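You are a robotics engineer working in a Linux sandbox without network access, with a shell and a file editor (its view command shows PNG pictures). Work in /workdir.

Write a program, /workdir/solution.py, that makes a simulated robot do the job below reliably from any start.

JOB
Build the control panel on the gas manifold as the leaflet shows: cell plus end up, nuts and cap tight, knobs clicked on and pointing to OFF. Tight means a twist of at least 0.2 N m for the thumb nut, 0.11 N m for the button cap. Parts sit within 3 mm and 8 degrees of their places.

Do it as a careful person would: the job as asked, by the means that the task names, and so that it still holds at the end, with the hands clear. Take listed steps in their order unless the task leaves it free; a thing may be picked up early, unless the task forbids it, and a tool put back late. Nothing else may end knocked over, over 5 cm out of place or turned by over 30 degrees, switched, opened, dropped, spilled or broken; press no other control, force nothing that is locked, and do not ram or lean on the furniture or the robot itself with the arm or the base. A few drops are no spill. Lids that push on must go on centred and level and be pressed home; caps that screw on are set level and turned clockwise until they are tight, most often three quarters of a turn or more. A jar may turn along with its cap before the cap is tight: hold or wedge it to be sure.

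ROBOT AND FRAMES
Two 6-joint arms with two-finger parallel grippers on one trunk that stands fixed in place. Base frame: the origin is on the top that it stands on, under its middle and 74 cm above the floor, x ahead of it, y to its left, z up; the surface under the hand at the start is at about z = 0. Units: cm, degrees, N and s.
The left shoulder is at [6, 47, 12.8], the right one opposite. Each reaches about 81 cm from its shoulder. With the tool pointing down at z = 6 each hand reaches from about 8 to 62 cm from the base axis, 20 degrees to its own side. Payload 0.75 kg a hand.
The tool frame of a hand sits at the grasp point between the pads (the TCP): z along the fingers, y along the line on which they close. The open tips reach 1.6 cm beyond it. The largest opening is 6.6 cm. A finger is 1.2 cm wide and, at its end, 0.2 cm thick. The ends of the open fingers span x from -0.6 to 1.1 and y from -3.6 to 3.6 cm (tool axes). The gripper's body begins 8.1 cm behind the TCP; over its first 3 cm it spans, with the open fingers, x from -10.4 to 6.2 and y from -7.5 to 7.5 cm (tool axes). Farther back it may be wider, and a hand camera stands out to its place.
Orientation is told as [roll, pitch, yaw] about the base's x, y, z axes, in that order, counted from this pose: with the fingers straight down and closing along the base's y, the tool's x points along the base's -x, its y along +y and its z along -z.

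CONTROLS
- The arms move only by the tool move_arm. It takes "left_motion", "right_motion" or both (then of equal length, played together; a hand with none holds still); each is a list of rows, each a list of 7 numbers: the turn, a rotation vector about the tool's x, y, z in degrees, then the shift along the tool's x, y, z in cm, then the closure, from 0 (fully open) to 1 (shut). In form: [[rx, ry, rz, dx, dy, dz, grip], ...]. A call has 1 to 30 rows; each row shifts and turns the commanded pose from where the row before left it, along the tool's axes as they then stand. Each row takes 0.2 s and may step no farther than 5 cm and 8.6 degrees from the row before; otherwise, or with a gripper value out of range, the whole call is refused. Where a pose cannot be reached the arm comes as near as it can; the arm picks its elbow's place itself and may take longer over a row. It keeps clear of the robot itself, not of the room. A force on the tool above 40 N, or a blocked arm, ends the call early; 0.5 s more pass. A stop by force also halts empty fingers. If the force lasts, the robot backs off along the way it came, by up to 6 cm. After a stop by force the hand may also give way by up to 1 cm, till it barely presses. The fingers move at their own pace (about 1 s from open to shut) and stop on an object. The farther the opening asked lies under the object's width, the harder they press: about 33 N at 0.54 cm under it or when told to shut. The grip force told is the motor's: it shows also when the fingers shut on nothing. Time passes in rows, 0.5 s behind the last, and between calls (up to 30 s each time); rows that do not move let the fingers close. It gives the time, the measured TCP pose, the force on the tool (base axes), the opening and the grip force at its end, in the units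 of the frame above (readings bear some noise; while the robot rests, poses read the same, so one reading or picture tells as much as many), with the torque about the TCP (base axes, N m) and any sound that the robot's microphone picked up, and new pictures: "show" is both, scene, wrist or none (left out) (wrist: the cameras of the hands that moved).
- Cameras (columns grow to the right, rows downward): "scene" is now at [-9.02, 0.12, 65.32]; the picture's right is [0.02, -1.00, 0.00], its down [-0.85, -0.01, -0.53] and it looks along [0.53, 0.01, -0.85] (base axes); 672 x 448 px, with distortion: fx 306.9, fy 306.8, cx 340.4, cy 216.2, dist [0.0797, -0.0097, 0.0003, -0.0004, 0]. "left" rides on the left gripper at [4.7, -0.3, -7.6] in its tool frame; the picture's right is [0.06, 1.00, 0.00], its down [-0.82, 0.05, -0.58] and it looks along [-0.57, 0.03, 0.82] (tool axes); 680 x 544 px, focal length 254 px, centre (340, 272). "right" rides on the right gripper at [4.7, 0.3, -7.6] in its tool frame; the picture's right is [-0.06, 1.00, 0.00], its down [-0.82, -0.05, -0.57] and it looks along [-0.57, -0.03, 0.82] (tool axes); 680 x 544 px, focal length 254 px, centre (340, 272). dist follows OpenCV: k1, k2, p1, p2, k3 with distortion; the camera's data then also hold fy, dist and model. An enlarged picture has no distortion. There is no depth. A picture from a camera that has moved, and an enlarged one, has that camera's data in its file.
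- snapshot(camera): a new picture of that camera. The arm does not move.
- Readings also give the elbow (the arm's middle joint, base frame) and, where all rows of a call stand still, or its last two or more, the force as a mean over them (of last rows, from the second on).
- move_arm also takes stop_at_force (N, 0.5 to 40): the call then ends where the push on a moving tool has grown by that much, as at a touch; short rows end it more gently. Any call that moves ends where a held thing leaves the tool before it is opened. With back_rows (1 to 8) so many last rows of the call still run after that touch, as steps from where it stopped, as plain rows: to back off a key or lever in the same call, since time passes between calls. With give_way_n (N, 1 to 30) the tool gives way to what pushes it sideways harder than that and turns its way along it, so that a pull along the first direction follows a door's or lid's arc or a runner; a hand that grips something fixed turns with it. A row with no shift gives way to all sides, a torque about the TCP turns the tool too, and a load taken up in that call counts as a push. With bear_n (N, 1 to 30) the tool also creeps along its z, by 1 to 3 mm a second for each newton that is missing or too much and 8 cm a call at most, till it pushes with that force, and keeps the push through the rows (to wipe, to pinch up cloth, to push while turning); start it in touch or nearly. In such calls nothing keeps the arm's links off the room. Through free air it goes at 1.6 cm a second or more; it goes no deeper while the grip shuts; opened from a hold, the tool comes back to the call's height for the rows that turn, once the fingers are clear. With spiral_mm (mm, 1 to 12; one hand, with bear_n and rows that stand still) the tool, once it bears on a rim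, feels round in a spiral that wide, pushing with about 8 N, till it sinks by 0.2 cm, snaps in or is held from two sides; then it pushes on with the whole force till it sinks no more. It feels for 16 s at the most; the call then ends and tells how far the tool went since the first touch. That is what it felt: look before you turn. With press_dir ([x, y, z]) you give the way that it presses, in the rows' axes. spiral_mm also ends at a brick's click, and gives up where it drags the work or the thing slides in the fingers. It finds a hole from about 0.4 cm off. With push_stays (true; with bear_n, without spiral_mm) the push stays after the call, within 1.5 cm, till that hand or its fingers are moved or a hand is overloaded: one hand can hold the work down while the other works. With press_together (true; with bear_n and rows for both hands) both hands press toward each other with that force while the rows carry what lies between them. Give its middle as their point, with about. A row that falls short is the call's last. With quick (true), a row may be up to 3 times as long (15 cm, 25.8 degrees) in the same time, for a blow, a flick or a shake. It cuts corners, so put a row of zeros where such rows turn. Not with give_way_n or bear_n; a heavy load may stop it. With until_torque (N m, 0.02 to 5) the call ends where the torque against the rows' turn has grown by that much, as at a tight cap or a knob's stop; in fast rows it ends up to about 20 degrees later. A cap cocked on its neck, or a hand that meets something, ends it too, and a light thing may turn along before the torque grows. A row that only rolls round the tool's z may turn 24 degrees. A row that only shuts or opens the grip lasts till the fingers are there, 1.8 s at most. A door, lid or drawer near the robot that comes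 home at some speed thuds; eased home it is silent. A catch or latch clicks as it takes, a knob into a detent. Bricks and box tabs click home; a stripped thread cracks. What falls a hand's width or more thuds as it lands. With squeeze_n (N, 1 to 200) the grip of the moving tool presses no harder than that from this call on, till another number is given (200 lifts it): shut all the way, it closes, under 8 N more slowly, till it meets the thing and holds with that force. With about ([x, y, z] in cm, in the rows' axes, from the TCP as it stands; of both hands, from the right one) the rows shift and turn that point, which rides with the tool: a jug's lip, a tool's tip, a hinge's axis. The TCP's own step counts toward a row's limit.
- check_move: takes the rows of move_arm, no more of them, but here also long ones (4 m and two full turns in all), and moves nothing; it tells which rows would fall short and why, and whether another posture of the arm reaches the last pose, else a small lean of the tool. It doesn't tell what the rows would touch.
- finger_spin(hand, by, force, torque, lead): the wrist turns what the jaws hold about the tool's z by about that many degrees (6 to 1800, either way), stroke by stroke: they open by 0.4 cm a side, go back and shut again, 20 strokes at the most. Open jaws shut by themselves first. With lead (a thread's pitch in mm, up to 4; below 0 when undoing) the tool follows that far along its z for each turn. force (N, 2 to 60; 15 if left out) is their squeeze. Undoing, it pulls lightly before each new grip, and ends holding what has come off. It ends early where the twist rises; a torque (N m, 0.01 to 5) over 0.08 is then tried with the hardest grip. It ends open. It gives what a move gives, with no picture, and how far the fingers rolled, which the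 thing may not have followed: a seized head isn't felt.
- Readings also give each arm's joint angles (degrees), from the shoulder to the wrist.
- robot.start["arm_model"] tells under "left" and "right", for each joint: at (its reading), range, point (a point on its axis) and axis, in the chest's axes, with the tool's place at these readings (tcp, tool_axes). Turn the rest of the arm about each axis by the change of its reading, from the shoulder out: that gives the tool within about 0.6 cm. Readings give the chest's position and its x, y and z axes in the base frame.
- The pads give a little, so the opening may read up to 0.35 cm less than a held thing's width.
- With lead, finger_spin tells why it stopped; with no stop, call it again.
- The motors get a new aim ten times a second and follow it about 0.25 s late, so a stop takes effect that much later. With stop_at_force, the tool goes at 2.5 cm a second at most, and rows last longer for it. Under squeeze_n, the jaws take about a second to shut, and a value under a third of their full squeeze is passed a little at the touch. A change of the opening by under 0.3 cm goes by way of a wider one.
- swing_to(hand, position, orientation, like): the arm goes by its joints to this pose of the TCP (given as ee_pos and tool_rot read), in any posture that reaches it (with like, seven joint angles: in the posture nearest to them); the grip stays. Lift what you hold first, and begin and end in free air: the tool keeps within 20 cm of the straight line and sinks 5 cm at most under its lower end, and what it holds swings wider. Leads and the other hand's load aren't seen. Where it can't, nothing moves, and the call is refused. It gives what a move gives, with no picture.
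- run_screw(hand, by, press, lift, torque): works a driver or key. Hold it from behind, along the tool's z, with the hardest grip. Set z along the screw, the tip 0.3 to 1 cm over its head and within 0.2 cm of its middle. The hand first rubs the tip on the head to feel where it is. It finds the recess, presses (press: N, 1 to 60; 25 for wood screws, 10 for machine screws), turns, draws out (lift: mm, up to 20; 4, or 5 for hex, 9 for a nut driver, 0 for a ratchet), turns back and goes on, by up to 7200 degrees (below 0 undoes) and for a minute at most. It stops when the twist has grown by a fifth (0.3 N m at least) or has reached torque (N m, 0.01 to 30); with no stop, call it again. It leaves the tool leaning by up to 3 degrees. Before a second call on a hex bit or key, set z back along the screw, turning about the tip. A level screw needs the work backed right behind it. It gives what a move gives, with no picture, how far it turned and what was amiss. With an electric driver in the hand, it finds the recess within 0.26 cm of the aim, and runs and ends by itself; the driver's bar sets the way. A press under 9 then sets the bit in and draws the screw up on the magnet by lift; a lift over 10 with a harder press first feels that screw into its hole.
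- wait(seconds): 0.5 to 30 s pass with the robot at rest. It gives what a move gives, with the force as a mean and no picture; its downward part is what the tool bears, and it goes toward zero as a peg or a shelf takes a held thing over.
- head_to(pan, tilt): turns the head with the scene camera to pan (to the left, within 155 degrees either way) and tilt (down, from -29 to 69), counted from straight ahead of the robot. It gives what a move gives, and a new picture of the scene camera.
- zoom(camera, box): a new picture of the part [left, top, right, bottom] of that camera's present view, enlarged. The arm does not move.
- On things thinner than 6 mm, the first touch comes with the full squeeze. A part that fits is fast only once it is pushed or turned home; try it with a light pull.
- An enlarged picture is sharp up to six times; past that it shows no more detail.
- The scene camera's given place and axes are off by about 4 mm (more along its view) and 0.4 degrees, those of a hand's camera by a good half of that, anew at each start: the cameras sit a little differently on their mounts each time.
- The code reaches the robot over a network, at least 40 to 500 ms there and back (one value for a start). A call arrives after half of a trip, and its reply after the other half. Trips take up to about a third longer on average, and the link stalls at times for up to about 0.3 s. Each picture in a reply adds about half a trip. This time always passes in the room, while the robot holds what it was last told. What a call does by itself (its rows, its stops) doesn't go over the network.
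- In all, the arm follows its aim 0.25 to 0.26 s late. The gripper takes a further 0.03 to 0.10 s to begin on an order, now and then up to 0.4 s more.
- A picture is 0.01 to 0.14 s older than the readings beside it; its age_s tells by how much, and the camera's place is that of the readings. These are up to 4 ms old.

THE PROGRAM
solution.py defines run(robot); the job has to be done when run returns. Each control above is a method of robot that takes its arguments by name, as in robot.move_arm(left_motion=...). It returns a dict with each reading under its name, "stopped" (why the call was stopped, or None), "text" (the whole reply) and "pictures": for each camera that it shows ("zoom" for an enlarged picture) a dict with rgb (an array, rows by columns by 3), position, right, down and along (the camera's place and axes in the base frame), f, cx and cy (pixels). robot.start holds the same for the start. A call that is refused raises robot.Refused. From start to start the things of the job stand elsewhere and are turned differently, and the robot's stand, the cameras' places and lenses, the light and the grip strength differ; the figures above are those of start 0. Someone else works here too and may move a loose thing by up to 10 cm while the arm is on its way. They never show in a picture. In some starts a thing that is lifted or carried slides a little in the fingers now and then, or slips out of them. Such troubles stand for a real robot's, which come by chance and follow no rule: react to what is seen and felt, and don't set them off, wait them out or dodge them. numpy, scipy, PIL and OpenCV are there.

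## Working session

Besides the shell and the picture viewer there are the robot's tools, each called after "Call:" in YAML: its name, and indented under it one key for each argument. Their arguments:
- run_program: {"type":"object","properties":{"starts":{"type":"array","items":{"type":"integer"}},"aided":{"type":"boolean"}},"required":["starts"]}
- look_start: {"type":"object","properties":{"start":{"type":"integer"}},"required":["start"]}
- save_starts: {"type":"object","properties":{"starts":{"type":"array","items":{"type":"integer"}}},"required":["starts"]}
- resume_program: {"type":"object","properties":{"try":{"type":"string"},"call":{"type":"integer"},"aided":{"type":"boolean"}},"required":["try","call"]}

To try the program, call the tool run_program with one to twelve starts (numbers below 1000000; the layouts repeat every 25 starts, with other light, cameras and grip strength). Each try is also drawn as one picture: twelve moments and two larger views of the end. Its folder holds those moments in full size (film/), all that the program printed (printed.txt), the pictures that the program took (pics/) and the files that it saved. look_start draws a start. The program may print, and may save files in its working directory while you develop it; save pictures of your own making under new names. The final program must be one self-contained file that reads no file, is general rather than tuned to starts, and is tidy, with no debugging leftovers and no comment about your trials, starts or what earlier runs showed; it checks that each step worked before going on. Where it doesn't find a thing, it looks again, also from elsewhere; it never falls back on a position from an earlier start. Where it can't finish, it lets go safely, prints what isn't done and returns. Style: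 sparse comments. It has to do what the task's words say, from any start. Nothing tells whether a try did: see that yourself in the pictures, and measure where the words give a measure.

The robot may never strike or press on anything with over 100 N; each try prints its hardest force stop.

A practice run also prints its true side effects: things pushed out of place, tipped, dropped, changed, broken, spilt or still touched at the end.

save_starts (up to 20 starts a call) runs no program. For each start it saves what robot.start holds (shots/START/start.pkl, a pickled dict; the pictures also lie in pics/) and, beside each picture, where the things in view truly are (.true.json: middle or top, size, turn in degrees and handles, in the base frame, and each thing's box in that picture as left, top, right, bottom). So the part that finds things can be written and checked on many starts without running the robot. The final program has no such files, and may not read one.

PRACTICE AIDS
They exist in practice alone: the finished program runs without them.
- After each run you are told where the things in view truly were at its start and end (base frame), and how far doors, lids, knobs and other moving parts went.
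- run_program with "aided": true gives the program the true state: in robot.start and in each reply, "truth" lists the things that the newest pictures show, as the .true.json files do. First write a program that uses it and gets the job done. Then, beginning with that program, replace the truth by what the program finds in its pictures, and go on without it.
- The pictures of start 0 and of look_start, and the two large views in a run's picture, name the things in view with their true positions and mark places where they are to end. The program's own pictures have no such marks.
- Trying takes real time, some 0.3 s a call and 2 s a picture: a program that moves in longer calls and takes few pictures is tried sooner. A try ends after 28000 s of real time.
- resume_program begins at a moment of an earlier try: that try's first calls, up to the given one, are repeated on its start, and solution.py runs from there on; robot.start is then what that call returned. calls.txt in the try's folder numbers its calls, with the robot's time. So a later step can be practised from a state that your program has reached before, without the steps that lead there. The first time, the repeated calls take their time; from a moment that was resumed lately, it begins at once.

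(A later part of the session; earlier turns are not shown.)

```bash
cd /workdir; cut -c1-330 runs/013_start0/log.txt | grep -v ' at \| width\| down ' | head -90; grep 'seated\|spiral \|CHECK\|PLAN' runs/013_start13/log.txt | grep -v call\ .*move | cut -c1-160
```

```text
CHECKPOINT set call 44
[('scia', 0.8, 1), (' nut', 1.9, 1), (' nut', 1.9, 1), ('knob', 1.9, 1), ('knob', 1.9, 1), ('knob', 1.8, 1), (' cap', 1.8, 1), ('knob', 1.8, 1), ('alve', 1.8, 1), ('alve', 1.7, 1), ('ring', 1.7, 1), ('cell', 1.6, 1), ('alve', 1.6, 1), ('ring', 1.6, 1), ('ring', 1.6, 1), ('alve', 1.5, 1), ('ring', 1.5, 1)]
PLAN 1 [ 30.11 -10.76   2.6 ] [40.26 -6.5   2.1 ] True lean 2.844488842177923e-05
 122.5 #001 look valve 1.55 [-0.05  0.31 -0.15  0.    0.   -0.88]
 125.6 #002 look valve 1.72 [-0.03 -0.03  0.02 -0.    0.   -0.07]
 131.4 #003 hand 0.89 [-0.04 -0.   -0.02  0.02 -0.39 -0.03]
 137.5 #004 site 0.94 [ 0.02  0.06 -0.15  0.03  0.05 -0.04]
 137.5 #005 hand 0.88 [ 0.03 -0.   -0.03  0.07  0.35 -0.08]
 140.7 #006 site 0.92 [-0.02  0.03 -0.19  0.02  0.01 -0.03]
 140.7     miss [-0.01  0.09  0.04  0.15 -0.16  0.04]
 142.7     trimmed [ 0.01  0.04  0.22 -0.16 -0.23  0.14]
   step [-0.   -0.06  0.93  0.25  0.12 -0.02] [0.2 1.1 0.6]
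   step [-0.02 -0.02  0.64  0.35  0.02 -0.01] [1.3 0.6 0.6]
   step [ 0.02 -0.02  0.44  0.34  0.02 -0.01] [ 0.4  0.  -0.2]
   step [-0.08 -0.05  0.1   0.46  0.11 -0.09] [1.3 1.4 0.9]
   step [-0.06 -0.04  0.04  0.46  0.11 -0.09] [0.3 0.2 9.6]
   step [-0.02  0.    0.03  0.55  0.    0.01] [-1.6 -1.4 15.7]
 151.7 #007 site 0.94 [-0.01  0.04 -0.19  0.02  0.03 -0.04]
 151.7 #008 hand 0.89 [ 0.03 -0.    0.    0.13  0.57  0.13]
   seated [-0.06 -0.    0.03  0.41  0.55 -0.11] tool [ 0.06 -0.   -0.03]
 156.6 #009 site 0.93 [ 0.01  0.05 -0.16 -0.06  0.   -0.1 ]
PLAN 1 [48.45 -8.92  2.6 ] [40.18  0.3   2.1 ] True lean 7.499972562110508
 161.7 #010 look valve 1.69 [-0.04  0.09 -0.22  0.    0.    1.17]
 164.9 #011 look valve 1.79 [-0.02  0.01 -0.02  0.    0.   -0.15]
 171.1 #012 hand 0.9 [-0.08 -0.05 -0.    1.39 -0.49 -0.23]
 176.2 #013 site 0.89 [ 0.03  0.08 -0.18  0.15  0.02 -0.04]
 176.2 #014 hand 0.86 [ 0.06 -0.   -0.02  0.06  1.39  0.07]
 179.3 #015 site 0.9 [ 0.02  0.06 -0.17  0.21  0.04  0.  ]
 179.3     miss [-0.02 -0.28  0.39 -0.04 -0.    0.01]
 185.1     trimmed [-0.03  0.09 -0.09  0.41  0.65  0.25]
       call 87 move_arm {'press_dir': [0.15812338436431014, -0.015074078830622735, 0.9873042932473173], 'bear_n': 10, 'spiral_mm': 4} {'stopped': 'stopped in row 2 (right hand): it sank and bears again, or is held from two sides; the commanded pose is now the measured one', "right joints allow a turn about the tool's z of": [110
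   spiral [ 0.04  0.06  0.09  1.83 -2.23  0.94] [1.  1.7 6.9]
 192.9 #016 site 0.93 [-0.01  0.05 -0.17  0.18  0.02  0.06]
 192.9 #017 hand 0.82 [-0.16  0.02  0.   -0.41 -1.6   0.25]
   seated [ 0.23  0.09  0.11  2.34 -3.79  0.65] tool [-0.24  0.09 -0.06]
 197.9 #018 site 0.92 [ 0.06  0.1  -0.14  0.17  0.    0.  ]
PLAN 1 [ 45.46 -28.12   2.6 ] [40.09  7.1   2.1 ] True lean 29.99997256210763
 205.9 #019 look valve 1.77 [-0.15  0.34 -0.2   0.   -0.    1.17]
 209.1 #020 look valve 1.85 [-0.06 -0.01 -0.07  0.    0.   -0.19]
 215.3 #021 hand 0.94 [-0.03 -0.01 -0.03  0.07 -0.2  -0.  ]
 222.5 #022 site 0.87 [-0.14  0.13 -0.12  0.09 -0.14  0.22]
 222.5 #023 hand 0.94 [-0.    0.    0.    0.09  0.07  0.04]
 225.7 #024 site 0.9 [-0.15  0.12 -0.16  0.21 -0.21  0.26]
 225.7     miss [-0.17 -0.2  -0.47 -0.61  0.16 -0.03]
 231.9     trimmed [ 0.16  0.48  0.64  1.83 -1.06  0.11]
   step [-0.07 -0.44  0.9  -1.52  0.54  0.01] [0.2 4.6 6.8]
   step [-0.05 -0.42  0.9  -1.19  0.33  0.02] [0.7 4.3 9.5]
   step [-0.01 -0.38  0.9  -1.02  0.21  0.13] [ 0.   4.1 10.8]
   step [-0.01 -0.36  0.9  -0.93  0.21 -0.02] [-0.8 -0.6  8.9]
   step [ 0.06 -0.28  0.91 -0.61 -0.11  0.09] [ 0.1  3.3 11.2]
   step [ 0.07 -0.27  0.91 -0.37 -0.33  0.16] [ 0.1  4.4 12.7]
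       call 117 move_arm {'press_dir': [-0.5117664191429099, -0.009210510202042591, 0.8590752579020429], 'bear_n': 10, 'spiral_mm': 4} {'stopped': 'stopped in row 2 (right hand): it sank and bears again, or is held from two sides; the commanded pose is now the measured one', "right joints allow a turn about the tool's z of": [28
   spiral [-0.01  0.04  0.05 -0.16 -0.14 -0.14] [-1.6 -4.9 -1.2]
 245.0 #025 site 0.88 [-0.16  0.08 -0.16  0.33 -0.19  0.27]
 245.0 #026 hand 0.92 [-0.01  0.02 -0.04 -0.37 -0.44 -0.17]
   seated [-0.02  0.06  0.07 -0.69  0.28 -0.19] tool [ 0.02 -0.06 -0.07]
 249.9 #027 site 0.85 [-0.12  0.1  -0.1   0.15 -0.15  0.21]
PLAN 1 [ 41.86 -38.23   2.6 ] [25.5 -0.3  0. ] False lean 0.0
 258.3 #028 look valve 1.71 [ 0.08  0.28 -0.25 -0.    0.   -0.05]
 261.4 #029 look valve 1.72 [-0.03  0.01 -0.02 -0.    0.    0.06]
 272.5 #030 hand 0.92 [ 0.04  0.01 -0.03 -0.3  -0.11  0.6 ]
 278.4 #031 hand 0.92 [-0.    0.    0.01 -0.09  0.24 -0.14]
 293.6 #032 look valve 1.65 [ 0.04  0.01 -0.03  0.   -0.   -0.16]
PLAN 0 [25.48 -0.09  2.48] [40.01 13.9   2.1 ] True lean 2.844488842177923e-05
 305.5 #033 look valve 1.72 [-0.01 -0.01  0.13 -0.   -0.   -0.11]
 308.4 #034 look valve 1.69 [ 0.01  0.02  0.03 -0.   -0.    0.02]
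 314.5 #035 hand 0.92 [ 0.03 -0.02 -0.01  0.85 -0.27 -0.34]
 319.0 #036 site 0.9 [ 0.11  0.05 -0.03 -0.2   0.26 -0.14]
 319.0 #037 hand 0.89 [ 0.02  0.   -0.02 -0.14  0.09 -0.08]
 322.3 #038 site 0.92 [ 0.09  0.04 -0.03 -0.33  0.34 -0.23]
 322.3     miss [ 0.11  0.05  0.31 -0.48 -0.12 -0.27]
 328.2     trimmed [ 0.02  0.06  0.07  0.73 -0.05 -0.06]
       call 167 move_arm {'press_dir': [-0.010010980388084165, 0.0015178751217844798, 0.9999487368494367], 'bear_n': 10, 'spiral_mm': 4} {'stopped': 'stopped in row 2 (left hand): it sank and bears again, or is held from two sides; the commanded pose is now the measured one', "left joints allow a turn about the tool's z of": [22
   spiral [ 0.03 -0.14  0.01 -1.86 -2.24 -0.05] [ 1.3 -0.7  3.7]
 341.6 #039 site 0.89 [ 0.07  0.03 -0.03 -0.28  0.16 -0.26]
 341.6 #040 hand 0.87 [ 0.09  0.06 -0.07 -2.1   1.79  0.23]
   seated [-0.05 -0.07  0.07  0.19 -0.26 -0.24] tool [ 0.05 -0.07 -0.07]
 346.6 #041 site 0.79 [ 0.11  0.02 -0.04 -0.28  0.21 -0.15]
CHECKPOINT valves call 172
CHECKPOINT set call 41
PLAN 1 [34.84 -2.75  2.6 ] [40.34 -5.1   2.1 ] True lean 3.927358772757409e-05
   seated [ 0.03  0.08  0.01  0.03 -0.08 -0.19] tool [ 0.03 -0.08 -0.01]
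PLAN 1 [ 20.48 -25.44   2.6 ] [ 40.32 -11.9    2.1 ] True lean 3.927358772757409e-05
   spiral [-0.14  0.04 -0.08 -0.18 -0.24 -1.15] [8.1 4.2 7.4]
   seated [-0.14  0.06 -0.01  0.18 -0.08 -0.77] tool [-0.14 -0.06  0.  ]
PLAN 1 [ 44.22 -39.12   2.6 ] [40.36  1.7   2.1 ] True lean 14.999971131976867
   seated [ 0.1   0.13  0.09  1.43 -0.28  0.36] tool [-0.12  0.13 -0.06]
PLAN 1 [ 54.86 -47.81   2.6 ] [16.5 -0.1  0. ] False lean 7.500000000000012
PLAN 0 [16.35 -0.15  2.15] [40.38  8.5   2.1 ] True lean 3.927358772757409e-05
   spiral [-0.09 -0.01  0.07 -2.52 -1.84  0.3 ] [ 0.4 -1.2  5.1]
   seated [-0.14  0.02  0.1  -2.11 -0.53  0.19] tool [ 0.14  0.01 -0.11]
CHECKPOINT valves call 170
```

```bash
cd /workdir/dev && wc -l p*.py dbg.py e1.py && cat mk.sh && cat p1_geom.py p2_shapes.py p3_parts.py
```

```text
   91 p1_geom.py
  204 p2_shapes.py
   91 p3_parts.py
  199 p4_fit.py
   57 p5_kin.py
  229 p6_arm.py
   55 p70_calib.py
  101 p71_find.py
  122 p8_plan.py
  207 p90_bench.py
   43 dbg.py
   31 e1.py
 1430 total
#!/bin/sh
# usage: mk.sh extra files...
cd /workdir/dev; cat p[0-9]*.py "$@" > ../solution.py; python3 -m py_compile ../solution.py; date
"""Builds the burner panel: valves, fascia, thumb nuts, dial rings, knobs, cell and button cap.

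Lengths are in cm, angles in degrees, poses are 4 x 4 matrices.
"""
import copy
import functools
import itertools

import cv2
import numpy as np
from scipy import ndimage
from scipy.optimize import least_squares
from scipy.spatial import ConvexHull
from scipy.spatial.transform import Rotation

# ---------------------------------------------------------------- geometry

X, Y, Z = np.eye(3)
DOWN = np.diag([-1.0, 1.0, -1.0])
inv = np.linalg.inv
norm = np.linalg.norm


def unit(v):
    return v / np.maximum(norm(v, axis=-1, keepdims=True), 1e-9)


def wrap(angle):
    return (angle + 180) % 360 - 180


def turn(vector):
    return Rotation.from_rotvec(vector, degrees=True).as_matrix()


def turn_of(R):
    return Rotation.from_matrix(R[:3, :3]).as_rotvec(degrees=True)


def pose(p=(0, 0, 0), R=None):
    T = np.eye(4)
    T[:3, 3] = p
    if R is not None:
        T[:3, :3] = R
    return T


def flat_pose(x, y, z=0.0, yaw=0.0):
    return pose((x, y, z), turn(yaw * Z))


def shifted(T, d):
    return pose(d) @ T


def nudged(T, v):
    """T shifted by v[:3] and turned about its own origin by v[3:], both in the outer axes."""
    return pose(T[:3, 3] + v[:3], turn(v[3:]) @ T[:3, :3])


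def gap(A, B):
    """The nudge that takes B to A."""
    return np.r_[A[:3, 3] - B[:3, 3], turn_of(A[:3, :3] @ B[:3, :3].T)]


def apply(T, P):
    return np.asarray(P, float) @ T[:3, :3].T + T[:3, 3]


def apply_each(poses, P):
    return P @ poses[:, :3, :3].transpose(0, 2, 1) + poses[:, None, :3, 3]


def heading(v):
    return float(np.degrees(np.arctan2(v[1], v[0])))


def angle_between(a, b):
    return float(np.degrees(np.arccos(np.clip(unit(a) @ unit(b), -1, 1))))


def swing(a, b):
    """The shortest rotation that takes direction a to b."""
    return turn(unit(np.cross(a, b)) * angle_between(a, b))


def tool_axes(yaw, lean=0.0):
    """Fingers down, camera looking along yaw; lean swings the fingertips forward."""
    return turn(yaw * Z) @ turn(-lean * Y) @ DOWN


# ---------------------------------------------------------------- shapes

def line(a, b, step):
    a, b = np.asarray(a, float), np.asarray(b, float)
    n = max(2, int(norm(b - a) / step))
    return a + np.outer((np.arange(n) + 0.5) / n, b - a), np.tile(unit(b - a), (n, 1))


def circle(centre, r, step):
    a = np.linspace(0, 2 * np.pi, max(12, int(2 * np.pi * r / step)), endpoint=False)
    return (np.asarray(centre, float) + r * np.c_[np.cos(a), np.sin(a), 0 * a],
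            np.c_[-np.sin(a), np.cos(a), 0 * a])


def blocks(planes, P, eye):
    """Which sight lines from P to the eye pass through the convex body N x <= b."""
    N, b = planes
    start, rate = P @ N.T - b, (eye - P) @ N.T
    t = -start / np.where(np.abs(rate) < 1e-9, 1e-9, rate)
    enter = np.where(rate < 0, t, 0).max(1)
    leave = np.where(rate >= 0, t, 1).min(1)
    return leave > enter + 1e-6


class Prism:
    """An upright convex prism; its edges may be rounded."""

    def __init__(self, outline, z0, z1, bevel=0.0, foot=False):
        V = np.c_[np.asarray(outline, float), np.zeros(len(outline))]
        side = unit(np.cross(np.roll(V, -1, 0) - V, Z))
        self.planes = np.r_[side, [Z, -Z]], np.r_[(side * V).sum(1), z1, -z0] - 0.02 - 0.45 * bevel
        self.bounds = V.min(0) + z0 * Z, V.max(0) + z1 * Z
        before = np.roll(side, 1, 0)
        V = V - bevel * (side + before) / (1 + (side * before).sum(1, keepdims=True))
        low, high = V + (z0 + bevel) * Z, V + (z1 - bevel) * Z
        self.bevel, self.rims = bevel, []
        for i in range(len(V)):
            j = (i + 1) % len(V)
            self.rims += [(high[i], high[j], Z, side[i]), (low[i], high[i], before[i], side[i])]
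            if foot:
                self.rims.append((low[i], low[j], -Z, side[i]))

    def edges(self, eye, step):
        for a, b, n1, n2 in self.rims:
            sight = unit(eye - (a + b) / 2)
            f1, f2 = sight @ n1, sight @ n2
            if max(f1, f2) < 0 or norm(b - a) < step:
                continue
            if min(f1, f2) <= 0:
                out = unit(np.cross(b - a, sight))
                out = self.bevel * out * np.sign(out @ (n1 + n2))
                yield (*line(a + out, b + out, step), 1.0)
            elif min(f1, f2) > 0.2:
                out = self.bevel * unit(n1 + n2)
                yield (*line(a + out, b + out, step), 0.3 if self.bevel else 0.7)

    def hides(self, P, eye):
        return blocks(self.planes, P, eye)


def box(x0, x1, y0, y1, z0, z1, **options):
    return Prism([(x0, y0), (x1, y0), (x1, y1), (x0, y1)], z0, z1, **options)


class Lathe:
    """A convex turned body from (radius, height) pairs; a bore makes it a cup open at the top."""

    def __init__(self, profile, bore=None, foot=True, rim=True, creases=0.4, flat=-np.inf):
        self.profile, self.bore, self.foot, self.rim, self.creases, self.flat = profile, bore, foot, rim, creases, flat
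        r = max(profile)[0]
        self.bounds = (-r, -r, profile[0][1]), (r, r, profile[-1][1])
        a = np.linspace(0, 2 * np.pi, 16, endpoint=False)
        N, b = [[Z, -Z]], [[profile[-1][1] - 0.02, -profile[0][1] - 0.02]]
        for (r0, z0), (r1, z1) in zip(profile, profile[1:]):
            slope = (r1 - r0) / (z1 - z0)
            N.append(np.c_[np.cos(a), np.sin(a), np.full(16, -slope)])
            b.append(np.full(16, 0.98 * r0 - 0.02 - slope * z0))
        self.planes = np.concatenate(N), np.concatenate(b)

    def edges(self, e, step):
        found = []
        slopes = [(r1 - r0) / (z1 - z0) for (r0, z0), (r1, z1) in zip(self.profile, self.profile[1:])]
        for i, (r, z) in enumerate(self.profile):
            if i == 0 and not self.foot:
                continue
            P, T = circle((0, 0, z), r, step)
            sight, radial = e - P, P * (1, 1, 0) / r
            below = -sight[:, 2] if i == 0 else (sight * (radial - slopes[i - 1] * Z)).sum(1)
            above = sight[:, 2] if i == len(slopes) else (sight * (radial - slopes[i] * Z)).sum(1)
            rim, crease = below * above <= 0, (below > 0) & (above > 0)
            found += [(P[rim], T[rim], 1.0), (P[crease], T[crease], self.creases)]
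        for (r0, z0), (r1, z1), slope in zip(self.profile, self.profile[1:], slopes):
            c = (r0 + slope * (e[2] - z0)) / max(np.hypot(e[0], e[1]), 1e-6)
            if abs(c) < 1 and z1 - z0 > step:
                for a in np.arctan2(e[1], e[0]) + np.arccos(c) * np.array([1, -1]):
                    d = np.array([np.cos(a), np.sin(a), 0])
                    found.append((*line(r0 * d + z0 * Z, r1 * d + z1 * Z, step), 1.0))
        if self.bore and self.rim and e[2] > self.profile[-1][1]:
            found.append((*circle((0, 0, self.profile[-1][1]), self.bore, step), 0.8))
        return [(P[P[:, 0] > self.flat], T[P[:, 0] > self.flat], w) for P, T, w in found if w]

    def hides(self, P, e):
        hidden = blocks(self.planes, P, e)
        top = self.profile[-1][1]
        if self.bore and e[2] > top:
            through = P + (e - P) * ((top - P[:, 2]) / (e[2] - P[:, 2] + 1e-9))[:, None]
            hidden &= np.maximum(norm(through[:, :2], axis=1), norm(P[:, :2], axis=1)) > self.bore
        return hidden


class Hull:
    """The convex body around some corners."""

    def __init__(self, corners):
        self.corners = np.array(corners, float)
        faces = np.unique(ConvexHull(self.corners).equations.round(6), axis=0)
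        self.planes = faces[:, :3], -faces[:, 3]
        self.bounds = self.corners.min(0), self.corners.max(0)

    def hides(self, P, eye):
        return blocks(self.planes, P, eye)


class Mark:
    """A hole's rim or a painted outline on a face that looks up (or down)."""

    planes = None

    def __init__(self, centre, radius=None, outline=None, facing=1, weight=1.0):
        self.centre, self.radius, self.outline = np.asarray(centre, float), radius, outline
        self.facing, self.weight = facing, weight

    def edges(self, eye, step):
        if unit(eye - self.centre)[2] * self.facing < 0.15:
            return
        if self.radius:
            yield (*circle(self.centre, self.radius, step / 2), self.weight)
        else:
            V = self.centre + np.c_[self.outline, np.zeros(len(self.outline))]
            for a, b in zip(V, np.roll(V, -1, 0)):
                yield (*line(a, b, step / 2), self.weight)


class Wire:
    """A straight edge that is always in sight."""

    planes = None

    def __init__(self, a, b):
        self.ends = a, b

    def edges(self, eye, step):
        yield (*line(*self.ends, step), 1.0)


class Shape:
    """Bodies and other shapes, each alone or as a pair with its pose."""

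    def __init__(self, *items):
        self.members, self.clouds = [], {}
        for item in items:
            item, T = item if isinstance(item, tuple) else (item, np.eye(4))
            inner = item.members if isinstance(item, Shape) else [(item, np.eye(4), None)]
            self.members += [(body, T @ U, inv(T @ U)) for body, U, _ in inner]
        self.solids = [member for member in self.members if member[0].planes]
        self.centres = np.array([apply(T, np.mean(body.bounds, 0)) for body, T, _ in self.solids]).reshape(-1, 3)
        self.radii = np.array([norm(np.subtract(*body.bounds)) / 2 for body, _, _ in self.solids])

    def hides(self, P, eye):
        hidden = np.zeros(len(P), bool)
        arms = self.centres - eye
        near = (arms ** 2).sum(1)[:, None] - (arms @ unit(P - eye).T) ** 2 < self.radii[:, None] ** 2
        for (body, _, back), some in zip(self.solids, near):
            if some.any():
                hidden[some] |= body.hides(apply(back, P[some]), apply(back, eye))
        return hidden

    def edges(self, eye, step):
        """Points, tangents and weights of the edges seen from the eye."""
        found = [(apply(T, P), D @ T[:3, :3].T, np.full(len(P), w)) for body, T, back in self.members
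                 for P, D, w in body.edges(apply(back, eye), step)]
        P, D, w = (np.concatenate(column) for column in zip(*found))
        seen = ~self.hides(P, eye)
        return P[seen], D[seen], w[seen]

    def skins(self, step):
        """For each body, points on its surface about a step apart."""
        if step not in self.clouds:
            self.clouds[step] = [apply(T, skin(body, step)) for body, T, _ in self.solids]
        return self.clouds[step]

    def cloud(self, step):
        return np.concatenate(self.skins(step))


@functools.cache
def skin(body, step):
    axes = [np.linspace(a, b, int((b - a) / step) + 2) for a, b in zip(*body.bounds)]
    P = np.stack(np.meshgrid(*axes), -1).reshape(-1, 3)
    outside = P @ body.planes[0].T - body.planes[1]
    depth, face = outside.max(1), outside.argmax(1)
    return (P - (depth - 0.02)[:, None] * body.planes[0][face])[np.abs(depth) < 0.6 * step]


# ---------------------------------------------------------------- the parts
# The manifold's frame lies on the mat under its middle, x to the rear (OFF), y to the gas inlet.

SEATS = (13.6, 6.8, 0.0, -6.8)
STUDS = (18.65, -18.65)
TUBE = -13.33
PLATE_TOP, RAIL_TOP, POST_TOP, TUBE_TOP, STUD_TOP = 0.8, 2.96, 5.18, 6.52, 6.76


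def manifold_shape():
    bodies = [box(-3.32, 3.32, -20.68, 20.68, 0, PLATE_TOP, bevel=0.1),
              box(-1.2, 1.2, -9.15, 16.0, PLATE_TOP, RAIL_TOP, bevel=0.06, foot=True),
              (Lathe([(1.075, 2.18), (1.075, TUBE_TOP)], bore=0.75, foot=False), flat_pose(0, TUBE)),
              (Lathe([(1.27, PLATE_TOP), (1.27, 2.18)]), flat_pose(0, TUBE))]
    for y in SEATS:
        bodies += [Mark((0, y, RAIL_TOP), 0.48),
                   box(-1.68, -1.37, y - 0.98, y + 0.98, PLATE_TOP, 4.15, bevel=0.05, foot=True),
                   box(1.62, 2.26, y + 0.61, y + 0.95, PLATE_TOP, 4.3, bevel=0.05),
                   box(1.62, 2.26, y - 0.95, y - 0.61, PLATE_TOP, 4.3, bevel=0.05)]
    a = np.radians(np.arange(6) * 60)
    for y in STUDS:
        bodies += [Prism(np.c_[0.8 * np.cos(a), y + 0.8 * np.sin(a)], PLATE_TOP, POST_TOP, foot=True),
                   (Lathe([(0.29, POST_TOP), (0.29, STUD_TOP - 0.12), (0.2, STUD_TOP)], foot=False), flat_pose(0, y))]
    return Shape(*bodies)


MANIFOLD = manifold_shape()
FASCIA_TOP = 5.35
LEAFLET = Shape((box(0, 0.3, -21.2, 21.2, 0, 30, foot=True), pose(R=turn(30 * Y))))
CARTON = Shape(box(0, 10, -11, 11, 0, 12.2, foot=True))
BOARD = Shape(box(-6.5, 6.5, -6, 6, 0, 1.6), *[Mark((x, y, 1.6), 0.48) for x in (-3.6, 3.6) for y in (-3.25, 3.25)])
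BLOCK = Shape(box(-2, 2, -2, 2, 0, 2.2, foot=True), Mark((0, 0, 2.2), 0.75))
STAND = Shape((Lathe([(5.6, 0), (5.6, 3)]), np.eye(4)), (Lathe([(3.0, 0), (3.0, 42)]), pose(R=turn(-6 * Y))),
              *[(Lathe(profile), flat_pose(6, y)) for y in (47, -47) for profile in ([(11.5, 0), (11.5, 2)], [(8, 0), (7.5, 15)])])


class Kind:
    """A kind of part, upright on its frame's origin, with x along its nozzle or pointer."""

    def __init__(self, name, colour, body, trim, size, grips, rests, turns=False):
        self.name, self.colour, self.grips, self.turns = name, colour, grips, turns
        self.body, self.trim, self.shape = body, trim, Shape(body, trim)
        self.radius, self.height = size
        self.middle = np.array([0, 0, self.height / 2])
        self.rests = [np.eye(4)]
        for vector in rests:
            R = turn(vector)
            self.rests.append(pose(-R @ self.middle * (1, 1, 0) - Z * (self.shape.cloud(0.1) @ R[2]).min(), R))


def across(height, width, depth):
    """Grips all round a turned part: the point between the pads, their line, the width, the tips' depth."""
    return [((0, 0, height), turn(a * Z) @ Y, width, depth) for a in range(0, 180, 15)]


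VALVE_BRASS = Shape(box(-1.185, 1.185, -1.185, 1.185, 0.86, 3.03, bevel=0.15, foot=True),
                    Lathe([(0.32, 0), (0.445, 0.15), (0.445, 0.86)]), Lathe([(0.745, 3.03), (0.745, 3.67), (0.57, 3.85)]),
                    (Lathe([(0.49, 1.2), (0.49, 2.28), (0.27, 2.56)]), pose(1.9 * Z, turn(90 * Y))))
VALVE = Kind('valve', 'brass', VALVE_BRASS, Shape(Lathe([(0.39, 3.85), (0.39, 5.17)], foot=False, flat=-0.2)),
             (2.6, 5.2), [((0, 0, 2.0), Y, 2.4, 0.45), ((0.7, 0, 1.9), X, 3.8, 0.6)],
             [-90 * Y, 90 * X, -90 * X], turns=True)
FASCIA = Kind('fascia', 'steel', Shape(box(-3, 3, -20.4, 20.4, 0, 1.8, foot=True)),
              Shape(Mark((0, TUBE, 1.8), 1.16), *[Mark((0, y, 1.8), 0.82 if y in SEATS else 0.35) for y in SEATS + STUDS]),
              (20.6, 1.8), [((0, y, 1.0), X, 6.0, 0.4) for y in (0, -2, 2, -4, 4)], [], turns=True)
NUT = Kind('thumb nut', 'blue', Shape(Lathe([(1.27, 0.5), (1.27, 1.66)]), Lathe([(0.76, 0), (0.76, 0.5)])),
           Shape(Mark((0, 0, 1.66), 0.327), Mark((0, 0, 0), 0.327, facing=-1)),
           (1.3, 1.7), across(1.1, 2.6, 0.45), [180 * Y, 90 * Y])
RING = Kind('dial ring', 'steel',
            Shape(Lathe([(2.4, 0), (2.4, 0.24)], bore=2.3, rim=False), Lathe([(2.354, 0.24), (2.354, 1.18)], bore=2.055, foot=False)),
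            Shape(Mark((0, 0, 0.2), 0.835), Mark((0, 0, 0), 0.835, facing=-1)),
            (2.4, 1.2), across(0.65, 4.8, 0.3), [180 * Y, 90 * Y])
KNOB = Kind('knob', 'black',
            Shape(Lathe([(1.89, 0), (1.89, 0.51), (1.8, 0.72)], creases=0), Lathe([(1.8, 0.72), (1.717, 2.47), (1.59, 2.6)], foot=False, creases=0)),
            Shape(Mark((0, 0, 2.6), outline=[(0.28, -0.148), (1.6, -0.148), (1.6, 0.148), (0.28, 0.148)])),
            (1.9, 2.6), across(1.8, 3.5, 0.35), [180 * Y, 94 * Y], turns=True)
CELL = Kind('cell', 'brass', Shape(Lathe([(0.72, 0), (0.72, 3.66)])),
            Shape(Lathe([(0.72, 3.66), (0.72, 4.55), (0.72, 4.88)], foot=False), Lathe([(0.235, 4.88), (0.235, 5.02)])),
            (0.72, 5.05), across(4.1, 1.44, 0.2), [90 * Y])
CAP = Kind('button cap', 'red', Shape(Lathe([(1.58, 0), (1.58, 1.9), (1.43, 2.04)])), Shape(Lathe([(0.79, 2.04), (0.79, 2.31)])),
           (1.6, 2.35), across(1.1, 3.15, 0.45), [180 * Y, 90 * Y])


class Thing:
    def __init__(self, kind, T, score=0.0):
        self.kind, self.T, self.score = kind, T, score

    @property
    def middle(self):
        return apply(self.T, self.kind.middle)
```

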